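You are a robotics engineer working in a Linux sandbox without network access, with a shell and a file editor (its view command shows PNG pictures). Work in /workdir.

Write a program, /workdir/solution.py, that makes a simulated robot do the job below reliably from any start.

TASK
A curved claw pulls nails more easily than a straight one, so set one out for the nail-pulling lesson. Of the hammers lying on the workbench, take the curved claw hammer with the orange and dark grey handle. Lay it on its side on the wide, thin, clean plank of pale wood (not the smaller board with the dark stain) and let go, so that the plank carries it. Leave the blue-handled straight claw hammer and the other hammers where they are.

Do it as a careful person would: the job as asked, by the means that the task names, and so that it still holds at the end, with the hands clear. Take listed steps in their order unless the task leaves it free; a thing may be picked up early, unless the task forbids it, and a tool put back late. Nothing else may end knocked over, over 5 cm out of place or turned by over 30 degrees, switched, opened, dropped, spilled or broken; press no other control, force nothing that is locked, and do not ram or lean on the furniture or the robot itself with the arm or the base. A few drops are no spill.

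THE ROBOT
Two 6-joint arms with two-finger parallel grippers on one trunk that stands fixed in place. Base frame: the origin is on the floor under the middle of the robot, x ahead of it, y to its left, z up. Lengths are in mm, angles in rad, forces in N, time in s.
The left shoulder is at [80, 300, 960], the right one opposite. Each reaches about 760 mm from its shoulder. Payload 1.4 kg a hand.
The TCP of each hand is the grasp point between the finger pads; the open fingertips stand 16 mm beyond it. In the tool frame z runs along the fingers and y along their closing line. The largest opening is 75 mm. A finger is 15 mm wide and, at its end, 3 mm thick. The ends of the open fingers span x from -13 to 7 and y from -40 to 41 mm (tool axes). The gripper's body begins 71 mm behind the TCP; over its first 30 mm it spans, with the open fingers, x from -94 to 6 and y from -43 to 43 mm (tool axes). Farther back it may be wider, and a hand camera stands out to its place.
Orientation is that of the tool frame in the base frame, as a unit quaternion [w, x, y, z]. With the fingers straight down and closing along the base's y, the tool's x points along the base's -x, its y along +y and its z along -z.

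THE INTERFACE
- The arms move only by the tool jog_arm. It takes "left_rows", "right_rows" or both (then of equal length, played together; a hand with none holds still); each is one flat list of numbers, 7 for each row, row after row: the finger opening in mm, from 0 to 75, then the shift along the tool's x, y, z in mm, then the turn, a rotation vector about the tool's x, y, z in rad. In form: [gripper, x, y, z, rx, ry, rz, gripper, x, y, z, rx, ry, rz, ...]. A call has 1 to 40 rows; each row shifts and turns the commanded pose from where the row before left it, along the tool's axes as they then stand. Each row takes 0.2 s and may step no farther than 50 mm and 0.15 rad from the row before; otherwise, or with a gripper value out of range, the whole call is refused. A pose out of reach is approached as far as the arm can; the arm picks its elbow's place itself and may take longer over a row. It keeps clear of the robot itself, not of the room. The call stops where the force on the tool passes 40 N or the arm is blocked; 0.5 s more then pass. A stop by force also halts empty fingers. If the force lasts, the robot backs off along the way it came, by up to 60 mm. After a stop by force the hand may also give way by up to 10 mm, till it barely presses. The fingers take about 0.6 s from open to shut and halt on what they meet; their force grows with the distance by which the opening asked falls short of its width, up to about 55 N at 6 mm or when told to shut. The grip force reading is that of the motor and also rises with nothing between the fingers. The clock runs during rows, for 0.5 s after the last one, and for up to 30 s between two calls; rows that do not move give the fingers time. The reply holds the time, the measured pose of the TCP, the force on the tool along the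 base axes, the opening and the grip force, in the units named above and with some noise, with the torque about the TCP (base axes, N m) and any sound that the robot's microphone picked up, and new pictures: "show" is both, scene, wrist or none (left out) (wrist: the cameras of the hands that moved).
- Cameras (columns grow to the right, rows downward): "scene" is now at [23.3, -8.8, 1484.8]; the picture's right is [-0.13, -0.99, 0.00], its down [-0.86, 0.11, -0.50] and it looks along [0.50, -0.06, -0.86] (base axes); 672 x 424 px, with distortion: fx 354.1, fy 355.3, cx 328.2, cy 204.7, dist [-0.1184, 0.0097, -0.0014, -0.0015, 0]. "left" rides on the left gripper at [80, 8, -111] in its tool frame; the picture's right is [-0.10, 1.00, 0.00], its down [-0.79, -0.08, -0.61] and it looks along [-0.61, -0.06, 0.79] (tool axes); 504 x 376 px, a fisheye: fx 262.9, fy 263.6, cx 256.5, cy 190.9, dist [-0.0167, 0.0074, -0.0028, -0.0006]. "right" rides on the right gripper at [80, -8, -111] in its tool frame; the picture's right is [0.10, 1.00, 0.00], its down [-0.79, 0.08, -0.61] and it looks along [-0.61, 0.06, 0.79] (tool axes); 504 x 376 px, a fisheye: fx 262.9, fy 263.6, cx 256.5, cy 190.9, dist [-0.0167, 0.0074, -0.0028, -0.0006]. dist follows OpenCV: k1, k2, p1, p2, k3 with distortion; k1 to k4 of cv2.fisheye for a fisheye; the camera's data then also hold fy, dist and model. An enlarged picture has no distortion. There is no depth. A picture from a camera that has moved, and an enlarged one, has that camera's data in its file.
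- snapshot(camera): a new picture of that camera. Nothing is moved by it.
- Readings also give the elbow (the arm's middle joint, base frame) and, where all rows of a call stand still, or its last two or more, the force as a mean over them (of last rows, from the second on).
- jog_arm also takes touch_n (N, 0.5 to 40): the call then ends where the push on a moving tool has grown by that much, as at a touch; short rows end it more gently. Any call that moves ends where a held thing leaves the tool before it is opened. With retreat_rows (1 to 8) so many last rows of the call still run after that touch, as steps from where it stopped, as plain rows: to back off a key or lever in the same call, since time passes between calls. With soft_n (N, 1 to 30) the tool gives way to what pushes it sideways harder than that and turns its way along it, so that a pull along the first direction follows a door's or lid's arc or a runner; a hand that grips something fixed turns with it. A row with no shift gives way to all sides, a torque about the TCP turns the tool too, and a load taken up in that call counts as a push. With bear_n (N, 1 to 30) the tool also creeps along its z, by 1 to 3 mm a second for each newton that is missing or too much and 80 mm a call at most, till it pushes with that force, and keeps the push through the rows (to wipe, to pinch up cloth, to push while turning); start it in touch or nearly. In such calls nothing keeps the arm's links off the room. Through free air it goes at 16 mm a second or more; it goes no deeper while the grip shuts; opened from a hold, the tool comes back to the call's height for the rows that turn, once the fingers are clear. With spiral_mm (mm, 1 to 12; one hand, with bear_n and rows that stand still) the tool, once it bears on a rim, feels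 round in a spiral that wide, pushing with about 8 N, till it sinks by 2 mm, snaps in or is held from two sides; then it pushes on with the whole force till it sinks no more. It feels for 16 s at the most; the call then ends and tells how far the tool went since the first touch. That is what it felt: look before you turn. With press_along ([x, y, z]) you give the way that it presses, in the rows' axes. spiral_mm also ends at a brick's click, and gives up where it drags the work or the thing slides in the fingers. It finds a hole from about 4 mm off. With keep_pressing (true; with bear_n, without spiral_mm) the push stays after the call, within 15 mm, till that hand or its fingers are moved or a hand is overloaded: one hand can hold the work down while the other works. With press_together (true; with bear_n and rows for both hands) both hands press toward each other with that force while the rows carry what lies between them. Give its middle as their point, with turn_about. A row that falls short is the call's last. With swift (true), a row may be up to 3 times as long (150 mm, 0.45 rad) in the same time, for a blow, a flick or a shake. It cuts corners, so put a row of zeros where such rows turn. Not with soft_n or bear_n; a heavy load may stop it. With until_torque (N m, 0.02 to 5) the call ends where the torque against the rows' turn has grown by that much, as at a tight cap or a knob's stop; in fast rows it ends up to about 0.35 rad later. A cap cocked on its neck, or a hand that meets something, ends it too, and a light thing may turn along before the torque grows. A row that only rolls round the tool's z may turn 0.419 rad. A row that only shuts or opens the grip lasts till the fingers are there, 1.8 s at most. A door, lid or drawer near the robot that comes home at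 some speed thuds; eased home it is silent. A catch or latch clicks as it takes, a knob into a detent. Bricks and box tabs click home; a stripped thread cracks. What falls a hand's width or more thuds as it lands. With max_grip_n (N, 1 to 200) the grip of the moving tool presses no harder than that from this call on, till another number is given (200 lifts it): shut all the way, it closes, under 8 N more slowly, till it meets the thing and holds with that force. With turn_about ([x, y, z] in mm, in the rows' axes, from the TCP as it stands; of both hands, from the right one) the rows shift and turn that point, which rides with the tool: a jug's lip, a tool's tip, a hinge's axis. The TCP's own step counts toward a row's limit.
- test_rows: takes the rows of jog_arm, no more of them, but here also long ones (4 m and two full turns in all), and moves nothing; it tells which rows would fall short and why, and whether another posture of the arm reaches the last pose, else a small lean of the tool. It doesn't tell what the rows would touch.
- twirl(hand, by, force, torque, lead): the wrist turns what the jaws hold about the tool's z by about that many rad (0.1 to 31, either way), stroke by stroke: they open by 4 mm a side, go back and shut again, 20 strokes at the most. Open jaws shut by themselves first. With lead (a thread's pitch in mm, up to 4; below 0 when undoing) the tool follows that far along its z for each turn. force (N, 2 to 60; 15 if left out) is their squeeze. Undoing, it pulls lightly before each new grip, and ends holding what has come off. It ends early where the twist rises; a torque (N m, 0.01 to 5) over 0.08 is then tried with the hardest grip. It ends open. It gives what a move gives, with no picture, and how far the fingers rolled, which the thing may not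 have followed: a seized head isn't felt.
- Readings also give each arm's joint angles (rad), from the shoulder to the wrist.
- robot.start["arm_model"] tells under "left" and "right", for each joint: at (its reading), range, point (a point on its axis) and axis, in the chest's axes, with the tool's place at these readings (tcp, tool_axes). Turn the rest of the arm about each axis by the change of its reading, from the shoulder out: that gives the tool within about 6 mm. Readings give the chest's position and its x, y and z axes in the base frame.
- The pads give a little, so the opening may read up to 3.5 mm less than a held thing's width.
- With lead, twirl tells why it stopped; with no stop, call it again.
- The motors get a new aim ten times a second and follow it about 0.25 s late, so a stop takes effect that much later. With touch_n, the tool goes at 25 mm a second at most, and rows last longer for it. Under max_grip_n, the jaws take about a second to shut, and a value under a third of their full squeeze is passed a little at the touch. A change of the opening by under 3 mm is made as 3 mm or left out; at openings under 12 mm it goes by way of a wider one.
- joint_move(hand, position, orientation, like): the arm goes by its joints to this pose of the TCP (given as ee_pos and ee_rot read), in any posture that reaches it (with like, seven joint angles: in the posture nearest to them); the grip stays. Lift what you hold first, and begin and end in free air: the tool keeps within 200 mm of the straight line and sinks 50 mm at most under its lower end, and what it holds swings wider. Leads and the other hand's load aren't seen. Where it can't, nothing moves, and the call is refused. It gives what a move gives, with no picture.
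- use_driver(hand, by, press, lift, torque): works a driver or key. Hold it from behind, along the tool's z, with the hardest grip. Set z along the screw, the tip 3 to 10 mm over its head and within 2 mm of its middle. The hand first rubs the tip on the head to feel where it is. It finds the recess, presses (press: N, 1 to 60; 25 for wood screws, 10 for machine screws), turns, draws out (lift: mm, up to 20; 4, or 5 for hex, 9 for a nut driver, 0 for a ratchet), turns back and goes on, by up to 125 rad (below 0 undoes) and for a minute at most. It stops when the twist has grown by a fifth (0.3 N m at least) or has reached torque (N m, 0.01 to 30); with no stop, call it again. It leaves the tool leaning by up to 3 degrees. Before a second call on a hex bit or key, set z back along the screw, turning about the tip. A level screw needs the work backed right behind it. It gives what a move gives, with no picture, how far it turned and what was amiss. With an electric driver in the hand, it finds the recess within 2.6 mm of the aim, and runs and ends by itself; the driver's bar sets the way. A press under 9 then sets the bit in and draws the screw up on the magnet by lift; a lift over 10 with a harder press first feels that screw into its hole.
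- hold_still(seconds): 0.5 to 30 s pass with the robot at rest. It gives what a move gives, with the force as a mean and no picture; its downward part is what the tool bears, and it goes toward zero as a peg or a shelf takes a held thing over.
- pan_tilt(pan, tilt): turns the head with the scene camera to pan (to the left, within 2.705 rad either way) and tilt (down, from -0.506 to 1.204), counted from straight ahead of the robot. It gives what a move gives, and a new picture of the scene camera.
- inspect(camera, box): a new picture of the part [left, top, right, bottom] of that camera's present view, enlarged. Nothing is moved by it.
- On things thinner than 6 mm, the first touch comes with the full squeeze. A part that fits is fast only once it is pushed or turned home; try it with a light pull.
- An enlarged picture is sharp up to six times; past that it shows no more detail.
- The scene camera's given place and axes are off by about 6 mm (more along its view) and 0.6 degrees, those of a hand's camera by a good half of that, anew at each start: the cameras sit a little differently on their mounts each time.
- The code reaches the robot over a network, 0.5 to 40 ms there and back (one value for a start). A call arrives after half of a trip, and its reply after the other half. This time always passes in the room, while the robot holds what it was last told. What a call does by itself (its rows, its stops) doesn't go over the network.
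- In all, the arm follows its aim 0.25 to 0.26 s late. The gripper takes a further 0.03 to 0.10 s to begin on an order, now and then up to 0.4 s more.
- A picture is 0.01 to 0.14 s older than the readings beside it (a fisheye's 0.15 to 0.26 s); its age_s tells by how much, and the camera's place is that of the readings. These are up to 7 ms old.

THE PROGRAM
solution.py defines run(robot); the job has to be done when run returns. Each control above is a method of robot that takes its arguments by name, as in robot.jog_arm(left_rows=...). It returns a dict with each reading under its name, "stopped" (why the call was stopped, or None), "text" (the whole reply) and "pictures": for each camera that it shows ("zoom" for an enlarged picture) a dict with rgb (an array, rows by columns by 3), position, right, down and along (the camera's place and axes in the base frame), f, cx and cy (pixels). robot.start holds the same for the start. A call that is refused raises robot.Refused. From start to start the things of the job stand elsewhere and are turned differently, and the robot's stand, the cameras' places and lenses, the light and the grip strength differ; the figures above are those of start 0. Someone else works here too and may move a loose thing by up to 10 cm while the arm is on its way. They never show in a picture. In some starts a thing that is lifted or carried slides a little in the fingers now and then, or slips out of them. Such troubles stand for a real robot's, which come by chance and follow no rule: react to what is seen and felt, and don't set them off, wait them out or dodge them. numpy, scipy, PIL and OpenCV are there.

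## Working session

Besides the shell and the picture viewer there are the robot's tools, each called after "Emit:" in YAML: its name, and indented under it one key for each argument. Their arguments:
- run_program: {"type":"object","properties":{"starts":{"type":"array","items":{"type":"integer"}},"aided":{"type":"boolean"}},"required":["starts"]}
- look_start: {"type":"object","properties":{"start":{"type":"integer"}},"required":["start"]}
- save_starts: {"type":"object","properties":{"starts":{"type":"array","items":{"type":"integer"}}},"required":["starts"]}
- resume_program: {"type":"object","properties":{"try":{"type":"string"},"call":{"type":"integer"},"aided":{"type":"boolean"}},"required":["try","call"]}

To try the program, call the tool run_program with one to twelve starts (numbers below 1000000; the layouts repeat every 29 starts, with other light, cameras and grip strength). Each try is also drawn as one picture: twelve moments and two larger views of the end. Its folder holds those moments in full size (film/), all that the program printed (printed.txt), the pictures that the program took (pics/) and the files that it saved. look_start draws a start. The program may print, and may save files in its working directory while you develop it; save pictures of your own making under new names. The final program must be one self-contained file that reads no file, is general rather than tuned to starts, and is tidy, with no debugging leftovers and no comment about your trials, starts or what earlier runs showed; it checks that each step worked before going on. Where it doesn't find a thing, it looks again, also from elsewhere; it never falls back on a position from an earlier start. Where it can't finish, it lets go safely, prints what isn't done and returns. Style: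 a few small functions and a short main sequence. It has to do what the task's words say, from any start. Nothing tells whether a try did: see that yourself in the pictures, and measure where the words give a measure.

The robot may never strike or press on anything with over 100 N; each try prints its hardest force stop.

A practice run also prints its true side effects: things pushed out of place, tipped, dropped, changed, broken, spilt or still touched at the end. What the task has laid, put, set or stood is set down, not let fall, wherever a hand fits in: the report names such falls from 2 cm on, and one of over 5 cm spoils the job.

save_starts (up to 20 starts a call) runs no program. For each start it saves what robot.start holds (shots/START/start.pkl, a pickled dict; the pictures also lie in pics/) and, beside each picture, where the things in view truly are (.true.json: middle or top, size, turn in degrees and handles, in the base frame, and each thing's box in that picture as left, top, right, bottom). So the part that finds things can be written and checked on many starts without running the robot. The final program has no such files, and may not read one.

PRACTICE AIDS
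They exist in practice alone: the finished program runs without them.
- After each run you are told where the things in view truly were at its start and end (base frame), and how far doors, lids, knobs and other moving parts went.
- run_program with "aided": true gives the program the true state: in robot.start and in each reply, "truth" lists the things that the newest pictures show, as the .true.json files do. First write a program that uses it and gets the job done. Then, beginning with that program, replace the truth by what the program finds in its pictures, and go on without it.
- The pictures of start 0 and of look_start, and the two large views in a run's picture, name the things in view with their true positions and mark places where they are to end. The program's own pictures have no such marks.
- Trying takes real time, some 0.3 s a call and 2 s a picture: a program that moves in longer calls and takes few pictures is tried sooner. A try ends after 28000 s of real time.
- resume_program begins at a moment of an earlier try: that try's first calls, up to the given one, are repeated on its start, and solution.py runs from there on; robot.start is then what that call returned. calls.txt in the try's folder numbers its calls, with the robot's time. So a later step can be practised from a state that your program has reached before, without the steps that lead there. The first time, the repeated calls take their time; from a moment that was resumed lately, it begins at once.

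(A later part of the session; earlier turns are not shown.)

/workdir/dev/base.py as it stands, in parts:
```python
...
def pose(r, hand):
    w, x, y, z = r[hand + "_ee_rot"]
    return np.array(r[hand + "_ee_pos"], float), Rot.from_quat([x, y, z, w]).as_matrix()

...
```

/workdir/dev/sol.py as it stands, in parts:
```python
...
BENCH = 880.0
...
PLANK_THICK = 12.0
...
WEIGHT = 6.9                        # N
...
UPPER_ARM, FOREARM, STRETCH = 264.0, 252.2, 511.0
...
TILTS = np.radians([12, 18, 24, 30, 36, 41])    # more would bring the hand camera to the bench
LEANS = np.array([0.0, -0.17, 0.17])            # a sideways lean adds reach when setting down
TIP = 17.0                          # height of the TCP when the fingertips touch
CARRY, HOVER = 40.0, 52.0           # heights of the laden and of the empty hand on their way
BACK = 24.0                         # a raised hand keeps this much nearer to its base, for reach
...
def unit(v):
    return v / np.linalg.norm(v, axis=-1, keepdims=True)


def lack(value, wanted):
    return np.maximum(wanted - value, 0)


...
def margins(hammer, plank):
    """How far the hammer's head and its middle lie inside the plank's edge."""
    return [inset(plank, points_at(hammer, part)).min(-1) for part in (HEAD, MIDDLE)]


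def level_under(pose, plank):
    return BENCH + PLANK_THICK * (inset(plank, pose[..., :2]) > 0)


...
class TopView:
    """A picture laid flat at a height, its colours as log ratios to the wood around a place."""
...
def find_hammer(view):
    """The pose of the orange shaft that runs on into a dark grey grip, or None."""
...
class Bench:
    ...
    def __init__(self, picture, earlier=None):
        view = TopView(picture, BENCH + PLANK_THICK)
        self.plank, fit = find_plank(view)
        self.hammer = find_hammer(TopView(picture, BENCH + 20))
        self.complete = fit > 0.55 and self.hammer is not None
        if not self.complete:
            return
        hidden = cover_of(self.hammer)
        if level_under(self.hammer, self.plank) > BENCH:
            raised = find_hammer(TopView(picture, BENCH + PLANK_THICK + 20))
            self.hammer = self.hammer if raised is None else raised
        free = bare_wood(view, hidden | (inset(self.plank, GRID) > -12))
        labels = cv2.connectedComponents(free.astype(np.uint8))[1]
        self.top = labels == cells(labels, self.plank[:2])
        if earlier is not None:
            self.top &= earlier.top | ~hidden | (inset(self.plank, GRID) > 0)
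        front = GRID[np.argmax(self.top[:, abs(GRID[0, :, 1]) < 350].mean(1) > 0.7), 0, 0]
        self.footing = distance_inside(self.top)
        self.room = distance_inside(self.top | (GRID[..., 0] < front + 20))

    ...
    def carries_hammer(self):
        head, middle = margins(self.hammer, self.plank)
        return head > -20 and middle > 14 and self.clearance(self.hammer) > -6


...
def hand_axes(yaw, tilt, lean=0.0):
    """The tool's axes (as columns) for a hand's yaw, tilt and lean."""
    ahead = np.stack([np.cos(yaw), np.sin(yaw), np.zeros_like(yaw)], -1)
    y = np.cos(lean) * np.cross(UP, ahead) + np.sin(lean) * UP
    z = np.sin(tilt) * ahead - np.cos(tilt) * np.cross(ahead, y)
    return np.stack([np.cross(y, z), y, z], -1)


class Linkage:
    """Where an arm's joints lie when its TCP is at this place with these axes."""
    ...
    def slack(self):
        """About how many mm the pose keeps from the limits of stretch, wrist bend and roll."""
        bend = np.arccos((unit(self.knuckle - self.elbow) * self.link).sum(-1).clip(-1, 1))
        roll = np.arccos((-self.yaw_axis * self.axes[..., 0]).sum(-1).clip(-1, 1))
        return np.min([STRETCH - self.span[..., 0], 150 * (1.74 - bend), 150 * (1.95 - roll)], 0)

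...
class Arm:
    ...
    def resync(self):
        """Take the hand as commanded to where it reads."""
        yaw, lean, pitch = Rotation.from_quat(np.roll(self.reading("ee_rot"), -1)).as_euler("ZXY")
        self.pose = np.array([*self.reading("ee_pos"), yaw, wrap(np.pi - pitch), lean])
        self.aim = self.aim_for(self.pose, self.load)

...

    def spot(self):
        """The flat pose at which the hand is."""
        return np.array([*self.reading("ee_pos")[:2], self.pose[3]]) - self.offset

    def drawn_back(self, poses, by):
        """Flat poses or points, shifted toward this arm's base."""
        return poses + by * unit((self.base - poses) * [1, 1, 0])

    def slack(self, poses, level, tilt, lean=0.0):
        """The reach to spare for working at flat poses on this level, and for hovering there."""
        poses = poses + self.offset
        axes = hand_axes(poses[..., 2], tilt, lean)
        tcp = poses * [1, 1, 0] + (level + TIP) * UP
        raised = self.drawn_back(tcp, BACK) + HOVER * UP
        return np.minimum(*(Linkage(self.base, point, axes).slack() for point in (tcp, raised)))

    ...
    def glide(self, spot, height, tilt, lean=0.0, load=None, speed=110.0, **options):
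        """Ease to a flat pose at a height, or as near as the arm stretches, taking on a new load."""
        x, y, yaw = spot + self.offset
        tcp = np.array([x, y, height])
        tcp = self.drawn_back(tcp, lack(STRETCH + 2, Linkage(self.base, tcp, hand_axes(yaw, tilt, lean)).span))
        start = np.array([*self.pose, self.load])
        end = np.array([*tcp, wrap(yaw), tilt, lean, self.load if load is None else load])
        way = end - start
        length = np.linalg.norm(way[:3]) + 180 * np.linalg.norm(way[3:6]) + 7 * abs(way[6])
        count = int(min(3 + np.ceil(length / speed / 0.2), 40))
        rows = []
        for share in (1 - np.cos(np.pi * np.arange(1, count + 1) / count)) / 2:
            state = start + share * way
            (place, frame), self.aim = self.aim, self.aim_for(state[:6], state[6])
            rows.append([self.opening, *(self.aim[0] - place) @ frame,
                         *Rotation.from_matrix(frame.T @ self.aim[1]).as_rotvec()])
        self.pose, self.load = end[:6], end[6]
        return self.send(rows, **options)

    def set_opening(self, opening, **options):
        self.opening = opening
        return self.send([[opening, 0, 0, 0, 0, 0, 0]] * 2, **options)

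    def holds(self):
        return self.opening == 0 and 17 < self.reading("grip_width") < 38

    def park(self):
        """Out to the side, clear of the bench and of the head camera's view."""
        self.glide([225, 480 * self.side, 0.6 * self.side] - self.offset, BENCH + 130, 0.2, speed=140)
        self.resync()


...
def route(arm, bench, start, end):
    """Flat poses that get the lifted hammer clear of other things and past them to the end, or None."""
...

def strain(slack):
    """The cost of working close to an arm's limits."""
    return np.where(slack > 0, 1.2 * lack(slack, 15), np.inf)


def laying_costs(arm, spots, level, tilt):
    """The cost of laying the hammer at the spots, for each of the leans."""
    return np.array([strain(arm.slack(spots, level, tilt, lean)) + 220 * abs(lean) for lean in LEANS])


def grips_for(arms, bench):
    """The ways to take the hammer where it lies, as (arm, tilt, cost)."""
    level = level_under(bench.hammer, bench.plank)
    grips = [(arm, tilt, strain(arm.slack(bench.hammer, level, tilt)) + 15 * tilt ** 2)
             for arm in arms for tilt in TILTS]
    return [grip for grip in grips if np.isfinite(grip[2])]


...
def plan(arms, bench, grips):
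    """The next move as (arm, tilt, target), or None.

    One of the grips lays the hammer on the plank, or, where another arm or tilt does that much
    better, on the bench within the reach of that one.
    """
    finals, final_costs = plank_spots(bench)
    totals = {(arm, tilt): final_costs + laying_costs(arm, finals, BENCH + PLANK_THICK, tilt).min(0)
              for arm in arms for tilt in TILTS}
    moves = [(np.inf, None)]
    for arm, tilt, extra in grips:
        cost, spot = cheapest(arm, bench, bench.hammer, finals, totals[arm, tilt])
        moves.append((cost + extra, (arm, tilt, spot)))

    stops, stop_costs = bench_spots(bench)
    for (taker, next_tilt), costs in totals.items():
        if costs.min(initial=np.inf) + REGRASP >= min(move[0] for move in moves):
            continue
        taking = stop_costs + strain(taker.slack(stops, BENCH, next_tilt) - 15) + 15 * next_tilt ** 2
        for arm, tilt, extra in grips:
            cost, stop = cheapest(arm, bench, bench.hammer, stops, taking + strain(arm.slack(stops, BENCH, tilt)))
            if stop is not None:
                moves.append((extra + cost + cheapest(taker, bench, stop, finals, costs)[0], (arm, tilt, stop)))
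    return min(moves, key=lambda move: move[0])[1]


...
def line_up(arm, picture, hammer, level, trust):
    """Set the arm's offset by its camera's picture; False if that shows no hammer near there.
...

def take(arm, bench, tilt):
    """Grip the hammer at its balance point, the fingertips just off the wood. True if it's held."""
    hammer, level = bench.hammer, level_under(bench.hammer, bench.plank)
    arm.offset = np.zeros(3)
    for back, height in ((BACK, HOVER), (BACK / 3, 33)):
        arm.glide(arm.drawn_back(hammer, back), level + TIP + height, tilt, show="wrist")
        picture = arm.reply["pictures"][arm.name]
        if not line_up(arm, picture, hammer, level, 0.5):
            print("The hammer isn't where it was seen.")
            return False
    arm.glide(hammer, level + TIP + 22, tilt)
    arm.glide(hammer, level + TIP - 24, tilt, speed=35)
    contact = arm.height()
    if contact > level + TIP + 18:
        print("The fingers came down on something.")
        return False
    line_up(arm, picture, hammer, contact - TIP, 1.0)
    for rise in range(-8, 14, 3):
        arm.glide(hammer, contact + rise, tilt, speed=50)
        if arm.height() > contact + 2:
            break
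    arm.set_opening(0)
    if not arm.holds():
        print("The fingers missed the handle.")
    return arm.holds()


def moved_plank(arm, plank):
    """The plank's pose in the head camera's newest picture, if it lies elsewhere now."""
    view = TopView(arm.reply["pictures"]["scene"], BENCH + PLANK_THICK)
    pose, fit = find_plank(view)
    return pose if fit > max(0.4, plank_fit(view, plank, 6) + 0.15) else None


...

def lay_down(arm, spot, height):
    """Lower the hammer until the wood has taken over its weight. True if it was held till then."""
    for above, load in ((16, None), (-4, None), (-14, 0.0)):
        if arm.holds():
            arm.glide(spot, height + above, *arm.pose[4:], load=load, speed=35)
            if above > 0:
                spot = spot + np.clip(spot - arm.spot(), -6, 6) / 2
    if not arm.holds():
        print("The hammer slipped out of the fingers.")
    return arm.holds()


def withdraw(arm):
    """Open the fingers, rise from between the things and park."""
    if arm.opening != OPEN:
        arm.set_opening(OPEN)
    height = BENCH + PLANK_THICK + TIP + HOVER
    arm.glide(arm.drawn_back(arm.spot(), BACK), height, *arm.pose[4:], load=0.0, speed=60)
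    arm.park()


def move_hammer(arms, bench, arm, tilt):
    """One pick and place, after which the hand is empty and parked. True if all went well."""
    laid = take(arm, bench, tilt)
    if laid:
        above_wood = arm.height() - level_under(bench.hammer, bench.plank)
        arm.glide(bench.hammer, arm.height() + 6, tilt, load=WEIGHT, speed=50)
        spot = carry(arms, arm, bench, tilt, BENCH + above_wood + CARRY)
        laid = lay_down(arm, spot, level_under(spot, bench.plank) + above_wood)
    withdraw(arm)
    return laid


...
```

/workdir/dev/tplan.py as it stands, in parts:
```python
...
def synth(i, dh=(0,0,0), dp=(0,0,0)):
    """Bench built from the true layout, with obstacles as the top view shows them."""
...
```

```bash
cd /workdir; cat > dev/show.sh <<'E'
#!/bin/sh
# show.sh run from to
tail -n +4 runs/$1/log.txt | grep -v find_plank | sed -n "${2:-1},${3:-999}p" | sed 's/ P \[.*\] -\?[0-9]* *$//' | cut -c1-200
E
chmod +x dev/show.sh; echo == 1; dev/show.sh 011_start1 23 70; echo == 10; dev/show.sh 011_start10 1 90 | grep -E "survey|plan|line_up|look|H "
```

```text
== 1
 50.9 r to [ 225. -480. 1010.] [-34.4  11.5   0. ] L0 err [-0.2  0.   0.4] [0.1 0.  0.1] Fz -2.8 w 66.2   
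 51.9 look  H [521.1 -65.5] z894 yaw -11 tilt 90 foot 878
    survey hammer [519.5 -63.3  -9.9] plank [626.2 193.5  80. ] margins [-191.4 -131.3] gap 63
    plan left 41 [633.2 232.9 -75. ] margins [ 8.5 53.7] gap 61
 61.2 l to [500.7 -48.4 949. ] [-9.9 41.   0. ] L0 err [2.1 5.  9.8] [-0.7 -0.3  0.6] Fz 0.4 w 66.0   H [521.1 -65.5] z894 yaw -11 tilt 90 foot 878
    line_up True [ 10.2 -17.7  -2.5] level 880.0
 63.0 l to [523.4 -76.  930. ] [-12.4  41.    0. ] L0 err [ 4.1  4.7 11.3] [-0.9 -0.8  0.9] Fz -2.3 w 66.0   H [521.1 -65.5] z894 yaw -11 tilt 90 foot 878
    line_up True [  8.3 -16.7  -1.6] level 880.0
 64.4 l to [527.8 -80.  919. ] [-11.6  41.    0. ] L0 err [ 2.9  5.1 11.2] [-0.6 -0.6  0.1] Fz -2.1 w 66.0   
 66.9 l to [527.8 -80.  873. ] [-11.6  41.    0. ] L0 err [ 3.3  6.  34.6] [-0.1 -2.   0.7] Fz 8.6 w 66.0   
    line_up True [  1.8 -12.6  -1.8] level 890.6
 68.7 l to [521.3 -75.9 899.6] [-11.7  41.    0. ] L0 err [ 9.   1.8 10.1] [-0.3 -2.1  0.9] Fz 0.9 w 66.0   
 70.1 l to [521.3 -75.9 899.6] [-11.7  41.    0. ] L0 err [7.8 2.4 9.8] [-0.  -1.9  0.8] Fz 1.2 w 26.2   H [522.7 -57.5] z894 yaw -13 tilt 90 foot 878
 72.6 l to [521.3 -75.9 915.4] [-11.7  41.    0. ] L7 err [ 7.6  1.2 10.5] [-0.8 -1.5  0.6] Fz -6.4 w 26.2   H [520.7 -60.5] z908 yaw -13 tilt 90 foot 892
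    plan left 41 [625.  244.5 -75. ] margins [-1.5 63.7] gap 51
 74.5 l to [502.5 -61.  949.4] [-11.7  41.    0. ] L7 err [ 9.2  0.2 -0.2] [-0.5 -0.9  0.5] Fz -5.7 w 26.2   H [503.7 -45.5] z930 yaw -13 tilt 89 foot 912
 83.1 l to [614.9 233.  949.4] [-76.7  41.    9.7] L7 err [6.1 2.4 7.6] [-0.2 -1.1  0.9] Fz -9.1 w 26.2   H [602.1 249.9] z937 yaw -76 tilt 95 foot 906
 85.2 l to [621.9 232.5 937.4] [-76.7  41.    9.7] L7 err [ 3.5  3.3 11.9] [-0.3 -1.   0.9] Fz -4.7 w 26.2   H [609.1 250.9] z946 yaw -76 tilt 95 foot 909
 86.9 l to [627.6 229.9 917.4] [-76.7  41.    9.7] L7 err [3.9 3.9 6. ] [-0.4 -0.3  0.8] Fz -5.7 w 26.2   H [619.1 250.9] z919 yaw -76 tilt 94 foot 887
 89.9 l to [627.6 229.9 907.4] [-76.7  41.    9.7] L0 err [-0.1  3.7 10. ] [-0.5  0.4  1.1] Fz 0.2 w 26.2   H [620.1 250.9] z917 yaw -76 tilt 93 foot 888
 91.2 l to [627.6 229.9 907.4] [-76.7  41.    9.7] L0 err [1.2 4.  8.4] [-0.3 -0.1  0.6] Fz 1.9 w 66.2   
 93.4 l to [604.9 236.2 961. ] [-76.7  41.    9.7] L0 err [ 1.3  2.4 -9.2] [-0.1  1.3  0.3] Fz -2.2 w 66.2   
100.5 l to [ 225.  480. 1010.] [34.4 11.5  0. ] L0 err [ 0.   1.2 -0.7] [-0.4 -0.3 -0.1] Fz -0.3 w 66.2   
101.6 look  H [621.1 249.9] z906 yaw -76 tilt 90 foot 890
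    survey hammer [605.7 256.2 -76.6] plank [625.7 193.7  80.3] margins [-20.3  86.5] gap 43
    plan None
== 10
  8.3 look  H [ 530.5 -131. ] z894 yaw 0 tilt 90 foot 878
    survey hammer [ 530.  -121.6    0.6] plank [453.4 176.7 167.2] margins [-254.8 -164.1] gap 21
    plan right 18 [430. -15.   0.] margins [-172.4  -83.1] gap 97
 16.0 r to [ 507.5 -130.1  949. ] [ 0.6 18.   0. ] L0 err [ 0.6 -4.2  5.1] [ 0.5 -0.4 -0.6] Fz -1.5 w 66.0   H [ 530.5 -131. ] z894 yaw 0 tilt 90 foot 878
    line_up True [-3.7 -8.9  1.5] level 880.0
 17.7 r to [ 518.8 -133.3  930. ] [ 2.1 18.   0. ] L0 err [-1.  -0.1  7.2] [ 0.2 -0.5 -0.2] Fz -3.3 w 66.0   H [ 530.5 -131. ] z894 yaw 0 tilt 90 foot 878
    line_up True [ -3.6 -10.8   1.7] level 880.0
    line_up True [ -5.8 -10.7   1.3] level 878.0
 28.5 r to [ 524.2 -132.3  896. ] [ 1.8 18.   0. ] L0 err [ 0.6 -1.   2. ] [-0.2 -0.4  0.1] Fz -0.7 w 27.7   H [ 530.5 -131. ] z894 yaw 0 tilt 90 foot 878
 30.8 r to [ 524.2 -132.3  904. ] [ 1.8 18.   0. ] L7 err [-0.9 -1.6  0.8] [-0.1  0.4  0.1] Fz -9.4 w 27.7   H [ 527.5 -131. ] z899 yaw 0 tilt 89 foot 881
    plan right 18 [430. -15.   0.] margins [-172.4  -83.1] gap 97
 32.8 r to [ 501.8 -140.8  938. ] [ 1.8 18.   0. ] L7 err [ 4.  -0.1 -4.9] [-0.1  0.4  0.1] Fz -5.1 w 27.7   H [ 510.5 -137. ] z927 yaw 0 tilt 89 foot 908
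 36.2 r to [414.7 -33.  938. ] [ 1.3 18.   0. ] L7 err [ 1.9 -2.  -2.9] [-0.   0.9  0.2] Fz -5.7 w 27.7   H [421.5 -31.5] z927 yaw -1 tilt 89 foot 909
 39.0 r to [424.2 -25.7 914. ] [ 1.3 18.   0. ] L7 err [-0.6 -2.7  9. ] [0.3 0.2 0.3] Fz -4.9 w 27.7   H [428.5 -24.5] z917 yaw -1 tilt 89 foot 899
 40.7 r to [424.6 -24.4 894. ] [ 1.3 18.   0. ] L7 err [ 1.7 -1.5 10.5] [ 0.6 -0.1  0.2] Fz -3.2 w 27.7   H [431.5 -22.5] z899 yaw -1 tilt 89 foot 882
 43.6 r to [424.6 -24.4 884. ] [ 1.3 18.   0. ] L0 err [ 0.5 -2.1 14.7] [ 0.3 -0.5  0.3] Fz 8.0 w 27.7   H [430.5 -22.5] z894 yaw -1 tilt 90 foot 878
 53.8 look  H [430.5 -22.5] z894 yaw -1 tilt 90 foot 878
    survey hammer [430.8 -16.4   0.5] plank [453.4 176.6 167.1] margins [-174.   -83.2] gap 96
    plan left 12 [409.5 186.6 -12.9] margins [20. 90.] gap 125
 61.8 l to [412.5  -0.8 949. ] [ 0.5 12.   0. ] L0 err [4.6 2.2 6.3] [-0.2 -1.   0.6] Fz -2.2 w 66.0   H [430.5 -22.5] z894 yaw -1 tilt 90 foot 878
    line_up True [  4.3 -30.7   3.7] level 880.0
 63.6 l to [420.7 -34.2 930. ] [ 4.3 12.   0. ] L0 err [ 44.3 -32.4  23.6] [ -9.5 -10.8   0.2] Fz -5.9 w 66.0   H [430.5 -22.5] z894 yaw -1 tilt 90 foot 878
    line_up False [  4.3 -30.7   3.7] level 880.0
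 69.3 look  H [430.5 -22.5] z894 yaw -1 tilt 90 foot 878
    survey hammer [431.9 -16.3   0.3] plank [453.9 176.9 167.2] margins [-173.9  -83.7] gap 95
    plan left 24 [411.1 191.7 -12.8] margins [20. 85.] gap 52
 74.9 l to [413.7  -0.8 949. ] [ 0.3 24.   0. ] L0 err [-13.2   6.3  -6.2] [0.4 2.  0.4] Fz -0.7 w 66.0   H [430.5 -22.5] z894 yaw -1 tilt 90 foot 878
    line_up False [0. 0. 0.] level 880.0
 83.3 look  H [430.5 -22.5] z894 yaw -1 tilt 90 foot 878
    survey hammer [431.9 -16.3   0.4] plank [453.6 176.4 167.1] margins [-173.5  -82.8] gap 95
    plan left 18 [408.6 181.6 -12.9] margins [20. 85.] gap 127
 91.3 l to [413.6  -0.8 949. ] [ 0.4 18.   0. ] L0 err [-0.8  0.3  7. ] [-1.1  0.1 -0. ] Fz 0.1 w 66.0   H [430.5 -22.5] z894 yaw -1 tilt 90 foot 878
    line_up True [  3.7 -32.6   1.5] level 880.0
 93.0 l to [429.5 -43.8 930. ] [ 2. 18.  0.] L0 err [-1.2  2.2  2.7] [-0.2  0.6 -0.5] Fz -1.5 w 66.0   H [430.5 -22.5] z894 yaw -1 tilt 90 foot 878
    line_up True [  6.6 -34.    1.5] level 880.0
    line_up True [  2.1 -32.3   1.2] level 890.9
100.0 l to [434.  -48.7 899.9] [ 1.6 18.   0. ] L0 err [0.2 3.1 8.4] [-0.2 -0.1 -0.1] Fz 1.7 w 27.1   H [430.5 -25. ] z894 yaw 0 tilt 90 foot 878
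102.6 l to [434.  -48.7 914.3] [ 1.6 18.   0. ] L7 err [ 4.7 -1.7  9.7] [-1.3 -0.9  0.2] Fz -10.8 w 27.1   H [432.5 -30. ] z907 yaw 0 tilt 91 foot 890
    plan left 18 [408.6 181.6 -12.9] margins [20. 85.] gap 127
104.5 l to [415.7 -33.1 948.3] [ 1.6 18.   0. ] L7 err [ 4.7 -2.8  1. ] [-0.7 -0.3  0.1] Fz -2.4 w 27.1   H [416.5 -17. ] z932 yaw 0 tilt 90 foot 917
109.1 l to [399.4 153.1 948.3] [-11.7  18.    0. ] L7 err [ 5.8 -3.4  0.4] [-0.9 -0.2  0.2] Fz -5.9 w 27.1   H [397.7 160.5] z932 yaw -13 tilt 88 foot 907
111.5 l to [410.7 149.2 936.3] [-11.7  18.    0. ] L7 err [ 0.6 -1.   4.9] [-0.9 -0.6  0.3] Fz -6.9 w 27.1   H [403.7 158.5] z925 yaw -13 tilt 88 foot 902
113.2 l to [410.5 149.7 916.3] [-11.7  18.    0. ] L7 err [ 4.8 -3.4 11.4] [-1.3 -1.3  0.2] Fz -3.9 w 27.1   H [408.7 156.5] z913 yaw -13 tilt 89 foot 892
116.1 l to [410.5 149.7 906.3] [-11.7  18.    0. ] L0 err [ 3.8 -3.5 12.9] [-0.9 -1.6  0.1] Fz 4.5 w 27.1   H [408.1 158.9] z906 yaw -14 tilt 89 foot 886
125.5 look  H [408.1 157.9] z905 yaw -14 tilt 89 foot 889
    survey hammer [406.2 161.1 -13.2] plank [454.2 177.6 167.3] margins [ 3.6 62.6] gap 127
```

```bash
cd /workdir; for s in 2 4 11 26; do echo == $s; dev/show.sh 011_start$s | grep -E "survey|plan|line_up|look"; done
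```

```text
== 2
  8.7 look  H [ 530.5 -131. ] z894 yaw 0 tilt 90 foot 878
    survey hammer [ 521.  -137.5    0.4] plank [457.5 102.  124.4] margins [-132.  -141.6] gap 22
    plan right 12 [ 430. -150.  -20.] margins [-163.4 -122.3] gap 67
    line_up True [ 1.5 -6.1 -2.2] level 880.0
    line_up True [ 2.5 -6.4 -2.5] level 880.0
    line_up True [ 6.7 -6.4 -2.5] level 878.1
    plan right 12 [ 430. -150.  -20.] margins [-163.4 -122.3] gap 67
 51.6 look  H [ 443.2 -151. ] z894 yaw -21 tilt 90 foot 878
    survey hammer [ 432.5 -158.7  -20.3] plank [457.5 102.  124.3] margins [-165.7 -131.5] gap 57
    plan left 41 [428.  136.4 -55.7] margins [20. 85.] gap 199
    line_up True [ 7.6 11.5  1.3] level 880.0
    line_up True [10.6 13.1  1.5] level 880.0
    line_up True [19.4  9.9  1.6] level 878.0
    plan left 41 [428.  136.4 -55.7] margins [20. 85.] gap 199
 99.2 look  H [446.4 148.9] z905 yaw -55 tilt 89 foot 889
    survey hammer [429.8 144.9 -55.2] plank [457.5 102.6 124.2] margins [13.9 88.3] gap 195
== 4
  8.7 look  H [ 530.5 -131. ] z894 yaw 0 tilt 90 foot 878
    survey hammer [ 541.3 -126.9    0.1] plank [637.2 112.5 112.6] margins [-180.9  -77.1] gap 21
    plan right 18 [505. -90. -20.] margins [-202.4  -54.3] gap 57
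    line_up True [-2.9 -3.4 -1.9] level 880.0
    line_up True [-3.8 -5.3 -1.1] level 880.0
    line_up True [-9.3 -5.4 -0.9] level 881.7
    plan right 18 [505. -90. -20.] margins [-202.4  -54.3] gap 57
 52.1 look  H [497.7 -95.4] z894 yaw -20 tilt 90 foot 878
    survey hammer [507.3 -91.8 -19.8] plank [637.2 112.4 112.6] margins [-200.8  -56.7] gap 51
    plan left 41 [617.3 147.5 -57.4] margins [16.6 80.1] gap 37
    line_up True [ -0.  -18.7  -1.9] level 880.0
    line_up True [ -0.8 -16.8  -1.3] level 880.0
    line_up True [-12.1  -9.9  -1.4] level 890.4
    plan left 41 [610.7 150.1 -67.4] margins [20. 80.] gap 81
104.3 look  H [596.  153.8] z905 yaw -69 tilt 89 foot 889
    survey hammer [603.6 161.9 -69.9] plank [637.  113.5 112.5] margins [ 5.3 74. ] gap 97
== 11
  8.6 look  H [ 530.5 -231. ] z894 yaw 0 tilt 90 foot 878
    survey hammer [ 524.  -223.7   -0.1] plank [602.  192.5   1.5] margins [-383.4 -326.4] gap 22
    plan right 12 [415. -30.   0.] margins [-187.  -129.8] gap 121
    line_up True [ 3.1 -4.  -1.7] level 880.0
    line_up True [ 2.8 -4.7 -1.8] level 880.0
    line_up True [ 4.3 -4.9 -1.8] level 881.2
    plan right 12 [415. -30.   0.] margins [-187.  -129.8] gap 121
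 52.4 look  H [426.5 -42. ] z894 yaw 0 tilt 90 foot 878
    survey hammer [418.  -32.6   0.3] plank [602.  192.5   1.5] margins [-189.8 -132. ] gap 119
    plan left 18 [536.9 195.8   1.5] margins [ 0. 85.] gap 9
    line_up True [ -1.2 -15.4  -4.1] level 880.0
    line_up True [ -0.7 -14.7  -3.9] level 880.0
    line_up True [ -0.7 -14.7  -3.9] level 880.1
    plan left 18 [536.9 195.8   1.5] margins [ 0. 85.] gap 9
 96.2 look  H [542.5 181.5] z905 yaw 1 tilt 89 foot 889
    survey hammer [539.7 194.7   1.7] plank [599.4 192.2   1.7] margins [ 5.4 85.8] gap 5
== 26
  8.7 look  H [ 530.5 -181. ] z894 yaw 0 tilt 90 foot 878
    survey hammer [ 533.9 -193.7    0.4] plank [614.  116.5 164.1] margins [-304.1 -206.1] gap 22
    plan right 12 [460. -60. -10.] margins [-184.5 -113.1] gap 84
    line_up True [-4.2  7.3  3.1] level 880.0
    line_up True [-3.   7.4  3.8] level 880.0
    line_up True [-3.9  8.2  2.7] level 877.1
    plan right 12 [460. -60. -10.] margins [-184.5 -113.1] gap 84
 53.5 look  H [455.8 -47. ] z894 yaw -10 tilt 90 foot 878
    survey hammer [455.5 -57.1  -9.1] plank [613.8 116.9 163.8] margins [-185.  -110.6] gap 87
    plan left 30 [578.8 121.8 -41.2] margins [13.5 48.7] gap 19
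    line_up True [-0.6 10.7 -2.2] level 880.0
    line_up True [ 0.5 12.5 -2.6] level 880.0
    line_up True [-2.9 13.3 -2.5] level 881.4
    plan left 30 [578.8 121.8 -41.2] margins [13.5 48.7] gap 19
102.8 look  H [581.7 129.9] z905 yaw -42 tilt 89 foot 889
    survey hammer [576.9 121.6 -40.6] plank [613.2 116.5 163.5] margins [12.8 49.5] gap 19
```

```bash
cd /workdir; tail -n +4 runs/011_start10/log.txt | grep -v find_plank | sed -n '27,44p' | cut -c1-330; python3 - <<'E'
import pickle
L=pickle.load(open('/workdir/runs/011_start10/log.pkl','rb'))
for n,w,l,r in L:
    if 61<r['clock']<76 and n=='left': print(r['clock'],r['left_joint angles'],r['left_force'],r['stopped'],[x for x in r['text'].split('\n') if 'reach' in x or 'allow' in x or 'block' in x])
E
```

```text
    survey hammer [430.8 -16.4   0.5] plank [453.4 176.6 167.1] margins [-174.   -83.2] gap 96
    plan left 12 [409.5 186.6 -12.9] margins [20. 90.] gap 125
 61.8 l to [412.5  -0.8 949. ] [ 0.5 12.   0. ] L0 err [4.6 2.2 6.3] [-0.2 -1.   0.6] Fz -2.2 w 66.0   H [430.5 -22.5] z894 yaw -1 tilt 90 foot 878 P [456.0, 170.0] -13 
    line_up True [  4.3 -30.7   3.7] level 880.0
 63.6 l to [420.7 -34.2 930. ] [ 4.3 12.   0. ] L0 err [ 44.3 -32.4  23.6] [ -9.5 -10.8   0.2] Fz -5.9 w 66.0   H [430.5 -22.5] z894 yaw -1 tilt 90 foot 878 P [456.0, 170.0] -13 
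    line_up False [  4.3 -30.7   3.7] level 880.0
 64.6 l to [415.6 -23.  961. ] [ 4.3 12.   0. ] L0 err [ 55.7 -50.  -12.3] [-10.4 -11.9   0.2] Fz -5.5 w 66.0   ['left hand out of reach, approached as far as the arm can: row 2 (row 2: joint 4 at its end (1 is at the shoulder); short by 7.0 mm and 0.0 rad)']
 68.3 l to [ 225.  480. 1010.] [34.4 11.5  0. ] L0 err [  83.5 -216.8   40. ] [  6.5   3.3 -13.2] Fz 2.5 w 66.0   ['left hand out of reach, approached as far as the arm can: row 16 (row 16: joint 4 at its end (1 is at the shoulder); short by 11.0 mm and 0.017 rad)']
 69.3 look  H [430.5 -22.5] z894 yaw -1 tilt 90 foot 878 P [456.0, 170.0] -13
    survey hammer [431.9 -16.3   0.3] plank [453.9 176.9 167.2] margins [-173.9  -83.7] gap 95
    plan left 24 [411.1 191.7 -12.8] margins [20. 85.] gap 52
 74.9 l to [413.7  -0.8 949. ] [ 0.3 24.   0. ] L0 err [-13.2   6.3  -6.2] [0.4 2.  0.4] Fz -0.7 w 66.0   H [430.5 -22.5] z894 yaw -1 tilt 90 foot 878 P [456.0, 170.0] -13 
    line_up False [0. 0. 0.] level 880.0
 76.8 l to [382.3  21.2 961. ] [ 0.3 24.   0. ] L0 err [-12.9   4.2 -11. ] [ 0.9  2.4 -0.3] Fz 1.7 w 66.0   
 82.3 l to [ 225.  480. 1010.] [34.4 11.5  0. ] L0 err [-11.4   2.9   1.8] [1.  1.7 0. ] Fz -3.2 w 66.0   
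 83.3 look  H [430.5 -22.5] z894 yaw -1 tilt 90 foot 878 P [456.0, 170.0] -13
    survey hammer [431.9 -16.3   0.4] plank [453.6 176.4 167.1] margins [-173.5  -82.8] gap 95
    plan left 18 [408.6 181.6 -12.9] margins [20. 85.] gap 127
61.8 [0.686, 0.808, 0.0, 0.773, 1.384, 1.714, 0.695] [-5.8, 5.8, -2.2] None ["left joints allow a turn about the tool's z of: [2.793, -1.222]"]
63.6 [0.724, 1.025, 0.0, 0.41, 1.307, 1.721, 0.792] [-8.8, 9.8, -5.9] None ["left joints allow a turn about the tool's z of: [0.0, -1.222]"]
64.6 [0.726, 1.045, 0.0, 0.398, 1.276, 1.723, 0.792] [-7.7, 7.2, -5.5] None ['left hand out of reach, approached as far as the arm can: row 2 (row 2: joint 4 at its end (1 is at the shoulder); short by 7.0 mm and 0.0 rad)', "left joints allow a turn about the tool's z of: [0.0, -1.222]"]
68.3 [0.199, 0.002, 0.0, 1.527, 1.506, 1.785, 0.543] [3.6, -2.1, 2.5] None ['left hand out of reach, approached as far as the arm can: row 16 (row 16: joint 4 at its end (1 is at the shoulder); short by 11.0 mm and 0.017 rad)', "left joints allow a turn about the tool's z of: [2.443, -1.571]"]
74.9 [0.749, 0.572, 0.0, 1.229, 1.063, 1.838, 0.723] [-3.7, 4.4, -0.7] None ["left joints allow a turn about the tool's z of: [2.793, -1.222]"]
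```

View /workdir/runs/011_start10/film.png

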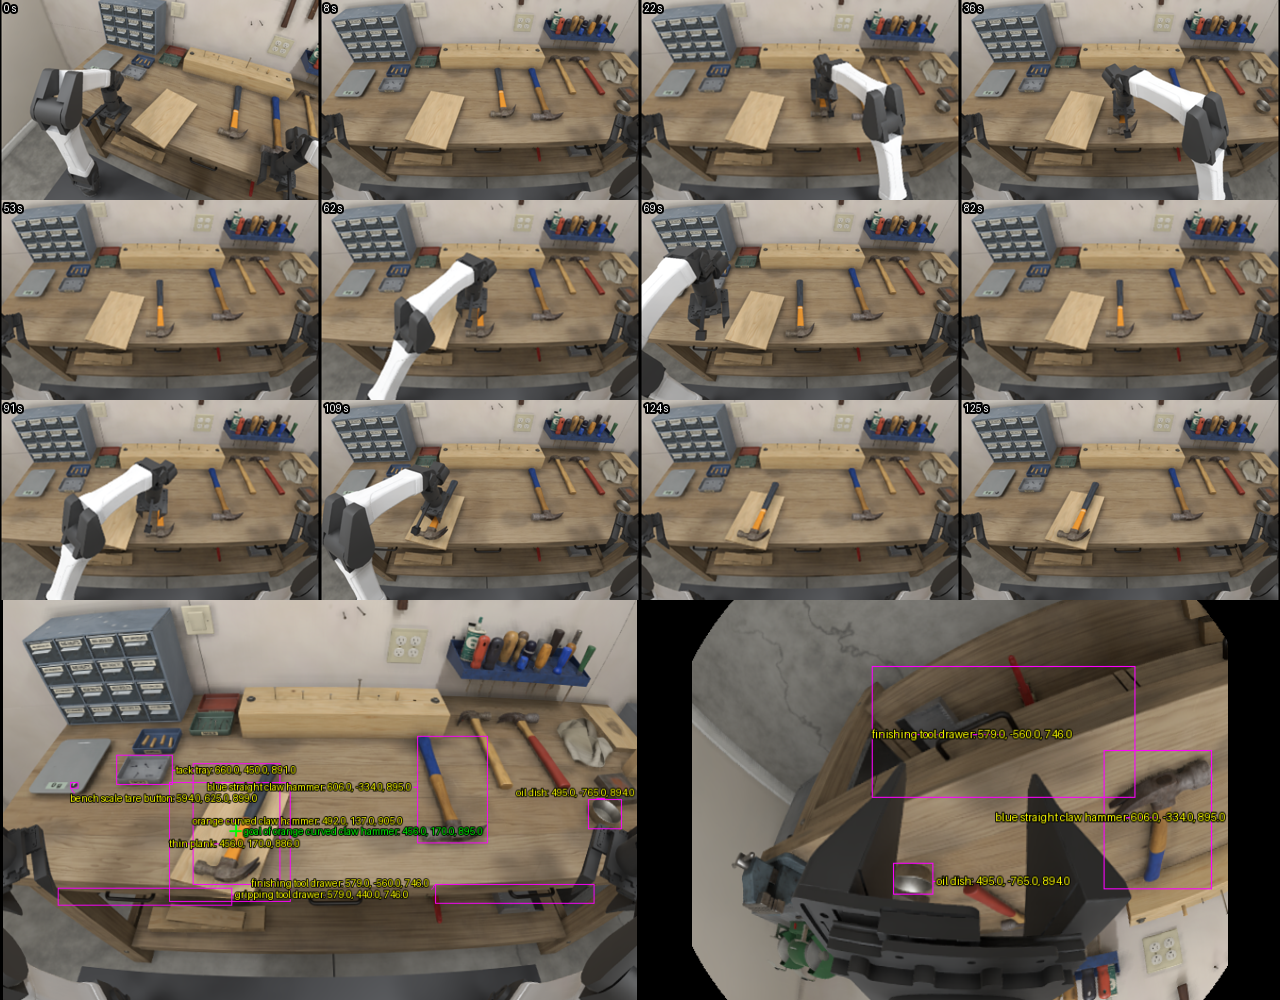

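```bash
cd /workdir; cat > dev/t3.py <<'E'
import sys,pickle; sys.path.insert(0,'dev')
from sol import *
np.set_printoptions(precision=3, suppress=True, linewidth=200)
L=pickle.load(open('runs/011_start10/log.pkl','rb'))
b=np.array([60,300,960.])
def info(p,R):
    K=Linkage(b,p,R); return K.span, np.arccos(unit(K.knuckle-K.elbow)@K.link), K.slack()
for n,w,l,r in L:
    if 61<r['clock']<94 and n=='left':
        R=Rotation.from_quat(np.roll(r[n+'_ee_rot'],-1)).as_matrix()
        print(r['clock'],'meas',info(np.array(r[n+'_ee_pos']),R),r['left_joint angles'][3:5],r['left_moment'],'want',info(w[:3],hand_axes(*w[3:])))
        if r['clock']==63.6: print(r['text'][:420])
E
python3 dev/t3.py; grep -n "" runs/011_start10/calls.txt | sed -n '17,24p' | cut -c1-900
```

```text
61.8 meas (array([498.03]), np.float64(1.6258602338874182), np.float64(12.969727283800864)) [0.773, 1.384] [-0.04, -0.06, -0.04] want (array([496.573]), np.float64(1.6177286303368827), np.float64(14.427254257191237))
63.6 meas (array([514.557]), np.float64(1.553736299209747), np.float64(-3.5569166196821698)) [0.41, 1.307] [-1.05, -1.13, -0.06] want (array([513.973]), np.float64(1.7621195071229403), np.float64(-3.317926068441046))
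clock: 63.6
left_ee_pos: [465.0, -66.6, 953.6]
left_ee_rot: [0.194, -0.047, 0.976, -0.082]
left_force: [-8.8, 9.8, -5.9]
left_moment: [-1.05, -1.13, -0.06]
left_grip_width: 66.0
left_gripper_force: 0.1
left_joint angles: [0.724, 1.025, 0.0, 0.41, 1.307, 1.721, 0.792]
left_elbow: [243.9, 137.2, 1096.9]
right_ee_pos: [226.8, -480.5, 1010.4]
right_ee_rot: [0.097, 0.294, 0.95, -0.029]
right_force: [-1.2, 2.6, -2.4]
right
64.6 meas (array([514.553]), np.float64(1.5152033759030474), np.float64(-3.5528793678288366)) [0.398, 1.276] [-1.24, -1.4, -0.07] want (array([517.638]), np.float64(1.9193321358181117), np.float64(-26.899820372716754))
68.3 meas (array([413.301]), np.float64(1.748800900019825), np.float64(-1.3201350029737546)) [1.527, 1.506] [-0.05, -0.13, 0.06] want (array([367.382]), np.float64(1.5038533211610003), np.float64(35.42200182584995))
74.9 meas (array([454.227]), np.float64(1.301106150233585), np.float64(56.77274238488394)) [1.229, 1.063] [-0.02, 0.03, 0.01] want (array([461.847]), np.float64(1.3013866452895946), np.float64(49.15345966373661))
76.8 meas (array([429.425]), np.float64(1.271629904662888), np.float64(70.25551430056679)) [1.415, 1.031] [0.0, 0.09, -0.02] want (array([436.161]), np.float64(1.2673890228467477), np.float64(70.89164657298784))
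82.3 meas (array([366.464]), np.float64(1.5198966961309113), np.float64(33.01549558036331)) [1.803, 1.279] [0.07, -0.01, 0.11] want (array([367.382]), np.float64(1.5038533211610003), np.float64(35.42200182584995))
91.3 meas (array([479.881]), np.float64(1.4563743281640669), np.float64(31.119023116132496)) [1.002, 1.211] [-0.02, 0.0, -0.08] want (array([479.83]), np.float64(1.452361181669746), np.float64(31.170220874363963))
93.0 meas (array([508.719]), np.float64(1.6161144729841814), np.float64(2.2805942841253)) [0.592, 1.368] [-0.02, 0.01, -0.06] want (array([508.808]), np.float64(1.6084451963003878), np.float64(2.1922784540572593))
17:17 40.7 s jog_arm
18:18 43.6 s jog_arm
19:19 44.8 s jog_arm
20:20 47.3 s jog_arm
21:21 52.8 s jog_arm
22:22 53.8 s pan_tilt
23:23 61.8 s jog_arm
24:24 63.6 s jog_arm
```

```bash
cd /workdir; cp dev/sol.py dev/sol_v3.py; python3 - <<'E'
s=open('dev/sol.py').read()
def rep(a,b):
    global s
    assert s.count(a)==1,(s.count(a),a)
    s=s.replace(a,b)
rep('''        """Ease to a flat pose at a height, or as near as the arm stretches, taking on a new load."""
        x, y, yaw = spot + self.offset
        tcp = np.array([x, y, height])
        tcp = self.drawn_back(tcp, lack(STRETCH + 2, Linkage(self.base, tcp, hand_axes(yaw, tilt, lean)).span))
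''','''        """Ease to a flat pose at a height, or as near as the arm gets, taking on a new load."""
        x, y, yaw = spot + self.offset
        nearer = self.drawn_back(np.array([x, y, height]), np.arange(0, 50, 2)[:, None])
        tcp = nearer[lack(Linkage(self.base, nearer, hand_axes(yaw, tilt, lean)).slack(), -1).argmin()]
''')
rep('''    def set_opening(self''','''    def settle(self, spot, height):
        """Glide there, then make up for what the readings show that friction holds back."""
        goal = np.array([*spot, height])
        aim = goal.copy()
        for _ in range(4):
            arrived = self.glide(aim[:3], aim[3], *self.pose[4:], speed=45)
            miss = goal - [*self.spot(), self.height()]
            if not arrived or abs(miss).max() < 2:
                break
            aim = goal + np.clip(aim + miss * [0.7, 0.7, 0, 1] - goal, -15, 15)

    def set_opening(self''')
rep('''        self.glide([225, 480 * self.side, 0.6 * self.side] - self.offset, BENCH + 130, 0.2, speed=140)
        self.resync()
''','''        spot = np.array([225, 480 * self.side, 0.6 * self.side]) - self.offset
        for _ in range(3):
            self.glide(spot, BENCH + 130, 0.2, speed=140)
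            self.resync()
            if np.linalg.norm(self.spot() - spot) < 10:
                break
''')
rep('''    def spot(self):
        """The flat pose at which the hand is."""
''','''    def spot(self):
        """The flat pose at which the hand reads to be."""
''')
rep('''    grips = [(arm, tilt, strain(arm.slack(bench.hammer, level, tilt)) + 15 * tilt ** 2)
             for arm in arms for tilt in TILTS]
    return [grip for grip in grips if np.isfinite(grip[2])]
''','''    grips = [(arm, tilt, strain(arm.slack(bench.hammer, level, tilt), 30) + 15 * tilt ** 2)
             for arm in arms for tilt in TILTS]
    return [grip for grip in grips if np.isfinite(grip[2])]
''')
rep('''def strain(slack):
    """The cost of working close to an arm's limits."""
    return np.where(slack > 0, 1.2 * lack(slack, 15), np.inf)
''','''def strain(slack, wanted=15):
    """The cost of working close to an arm's limits."""
    return np.where(slack > 0, 18 * lack(slack, wanted) / wanted, np.inf)
''')
rep("strain(taker.slack(stops, BENCH, next_tilt) - 15)","strain(taker.slack(stops, BENCH, next_tilt) - 25)")
rep("find_hammer(TopView(picture, BENCH + PLANK_THICK + 20))","find_hammer(TopView(picture, BENCH + PLANK_THICK + 17))")
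a=s.index('def take('); b=s.index('def moved_plank')
s=s[:a]+'''def take(arm, bench, tilt):
    """Grip the hammer at its balance point, the fingertips just off the wood.

    Gives the tilt, which grows if the reach calls for that, or None if the hammer isn't held.
    """
    hammer, level = bench.hammer, level_under(bench.hammer, bench.plank)
    arm.offset = np.zeros(3)
    for back, height in ((BACK, HOVER), (BACK / 3, 33)):
        arm.glide(arm.drawn_back(hammer, back), level + TIP + height, tilt, show="wrist")
        picture = arm.reply["pictures"][arm.name]
        if not line_up(arm, picture, hammer, level, 0.5):
            print("The hammer isn't where it was seen.")
            return None
        tilt = min(TILTS[TILTS >= tilt], key=lambda tilt: lack(arm.slack(hammer, level, tilt), 6))
    arm.glide(hammer, level + TIP + 22, tilt)
    arm.glide(hammer, level + TIP - 24, tilt, speed=35)
    contact = arm.height()
    if contact > level + TIP + 18:
        print("The fingers came down on something.")
        return None
    line_up(arm, picture, hammer, contact - TIP, 1.0)
    arm.glide(hammer, contact + 12, tilt, speed=50)
    arm.settle(hammer, contact + 4.5)
    arm.set_opening(0)
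    if not arm.holds():
        print("The fingers missed the handle.")
        return None
    return tilt


'''+s[b:]
a=s.index('def lay_down('); b=s.index('def withdraw')
s=s[:a]+'''def lay_down(arm, spot, height):
    """Lower the hammer until the wood has taken over its weight. True if it was held till then."""
    if arm.holds():
        arm.settle(spot, height + 14)
    for sink, load in ((14, None), (10, 0.0)):
        if arm.holds():
            x, y, z, yaw, tilt, lean = arm.pose
            arm.glide([x, y, yaw] - arm.offset, z - sink, tilt, lean, load=load, speed=35)
    if not arm.holds():
        print("The hammer slipped out of the fingers.")
    return arm.holds()


'''+s[b:]
rep('''    laid = take(arm, bench, tilt)
    if laid:
''','''    tilt, laid = take(arm, bench, tilt), False
    if tilt is not None:
''')
open('dev/sol.py','w').write(s)
E
cat > dev/tpath.py <<'E'
# slack along all glides of the planned moves, with random offsets
import sys; sys.path.insert(0,'dev')
from tplan import *
rng=np.random.default_rng(0)
def fake(arm,rec):
    def send(rows,**o):
        rec.append(arm.low); return True
    arm.send=send
    af=arm.aim_for
    def aim_for(pose,load):
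        a=af(pose,load); K=Linkage(arm.base,*a)
        bend=np.arccos(unit(K.knuckle-K.elbow)@K.link); roll=np.arccos(-K.yaw_axis@a[1][:,0])
        arm.low=np.maximum(arm.low,[K.span[0],100*bend,100*roll]); return a
    arm.aim_for=aim_for
for i in range(29):
    b,arms,_,_=synth(i); out=[]
    for a in arms: fake(a,[]); a.low=np.zeros(3); a.glide(np.array([225,480*a.side,.6*a.side]),1010,.2)
    for leg in range(2):
        arm,tilt,spot=plan(arms,b,grips_for(arms,b)); arm.low=np.zeros(3)
        lv=level_under(b.hammer,b.plank)
        arm.glide(arm.drawn_back(b.hammer,BACK),lv+TIP+HOVER,tilt); arm.glide(b.hammer,lv+TIP+22,tilt); arm.glide(b.hammer,lv+TIP+10,tilt,load=WEIGHT)
        lean=LEANS[laying_costs(arm,spot,level_under(spot,b.plank),tilt).argmin()]
        *way,last=route(arm,b,b.hammer,spot)
        for p in way: arm.glide(p,BENCH+TIP+10+CARRY,tilt)
        arm.glide(last,BENCH+TIP+10+CARRY,tilt,lean); arm.glide(spot,level_under(spot,b.plank)+TIP+14,tilt,lean)
        arm.glide(arm.drawn_back(spot,BACK),961,tilt,lean,load=0.); arm.glide(np.array([225,480*arm.side,.6*arm.side]),1010,.2)
        out.append(f'{arm.name[0]} t{np.degrees(tilt):.0f} take-slack {arm.slack(b.hammer,lv,tilt):.0f} max {arm.low}'); b.hammer=spot
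        if b.carries_hammer(): break
    print(i,' | '.join(out),np.round(margins(b.hammer,b.plank)))
E
python3 dev/tpath.py; cat dev/sol.py dev/logger.py > solution.py
```

```text
0 r t30 take-slack 46 max [493. 150. 100.] | l t41 take-slack 37 max [503. 150.  37.] [17. 80.]
1 r t30 take-slack 32 max [488. 150.  66.] | l t41 take-slack 42 max [511. 150. 113.] [-0. 52.]
2 r t24 take-slack 49 max [469. 150.  61.] | l t41 take-slack 34 max [485. 150.  71.] [20. 85.]
3 r t30 take-slack 73 max [484. 150.  35.] [20. 85.]
4 r t24 take-slack 49 max [470. 150.  80.] | l t41 take-slack 41 max [501. 150.  87.] [20. 80.]
5 r t30 take-slack 88 max [499. 150.  46.] [20. 85.]
6 r t30 take-slack 55 max [499. 150.  59.] [20. 80.]
7 r t24 take-slack 73 max [495. 150.  22.] [20. 80.]
8 r t41 take-slack 133 max [511. 150.  57.] [17. 80.]
9 r t41 take-slack 91 max [514. 150.  58.] [15. 75.]
10 r t24 take-slack 49 max [469. 150.  74.] | l t30 take-slack 41 max [478. 150.  57.] [20. 85.]
11 r t18 take-slack 49 max [480. 150.  73.] | l t30 take-slack 41 max [478. 150.  57.] [-0. 35.]
12 r t36 take-slack 96 max [504. 150.  75.] [20. 90.]
13 r t24 take-slack 99 max [500. 150.  76.] [20. 85.]
14 r t30 take-slack 88 max [500. 150.  61.] [20. 85.]
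15 r t41 take-slack 133 max [507. 150.  73.] [13. 49.]
16 r t41 take-slack 154 max [500. 150.  39.] [20. 85.]
17 r t41 take-slack 92 max [504. 150.  83.] [17. 80.]
18 r t36 take-slack 112 max [483. 150.  25.] [20. 80.]
19 r t24 take-slack 64 max [499. 150.  70.] [20. 80.]
20 r t41 take-slack 91 max [512. 150.  99.] [17. 80.]
21 r t36 take-slack 97 max [502. 150.  63.] [20. 85.]
22 r t18 take-slack 40 max [478. 150.  79.] | l t36 take-slack 30 max [489. 150. 102.] [20. 80.]
23 r t24 take-slack 103 max [500. 156.  99.] [20. 80.]
24 r t36 take-slack 80 max [501. 150.  64.] [20. 85.]
25 r t18 take-slack 40 max [478. 150.  96.] | l t41 take-slack 47 max [472. 150.  42.] [20. 85.]
26 r t18 take-slack 40 max [481. 150.  73.] | l t30 take-slack 41 max [481. 150.  57.] [-1. 59.]
27 r t24 take-slack 30 max [489. 150.  22.] [20. 85.]
28 r t41 take-slack 117 max [502. 150.  49.] [20. 90.]
```

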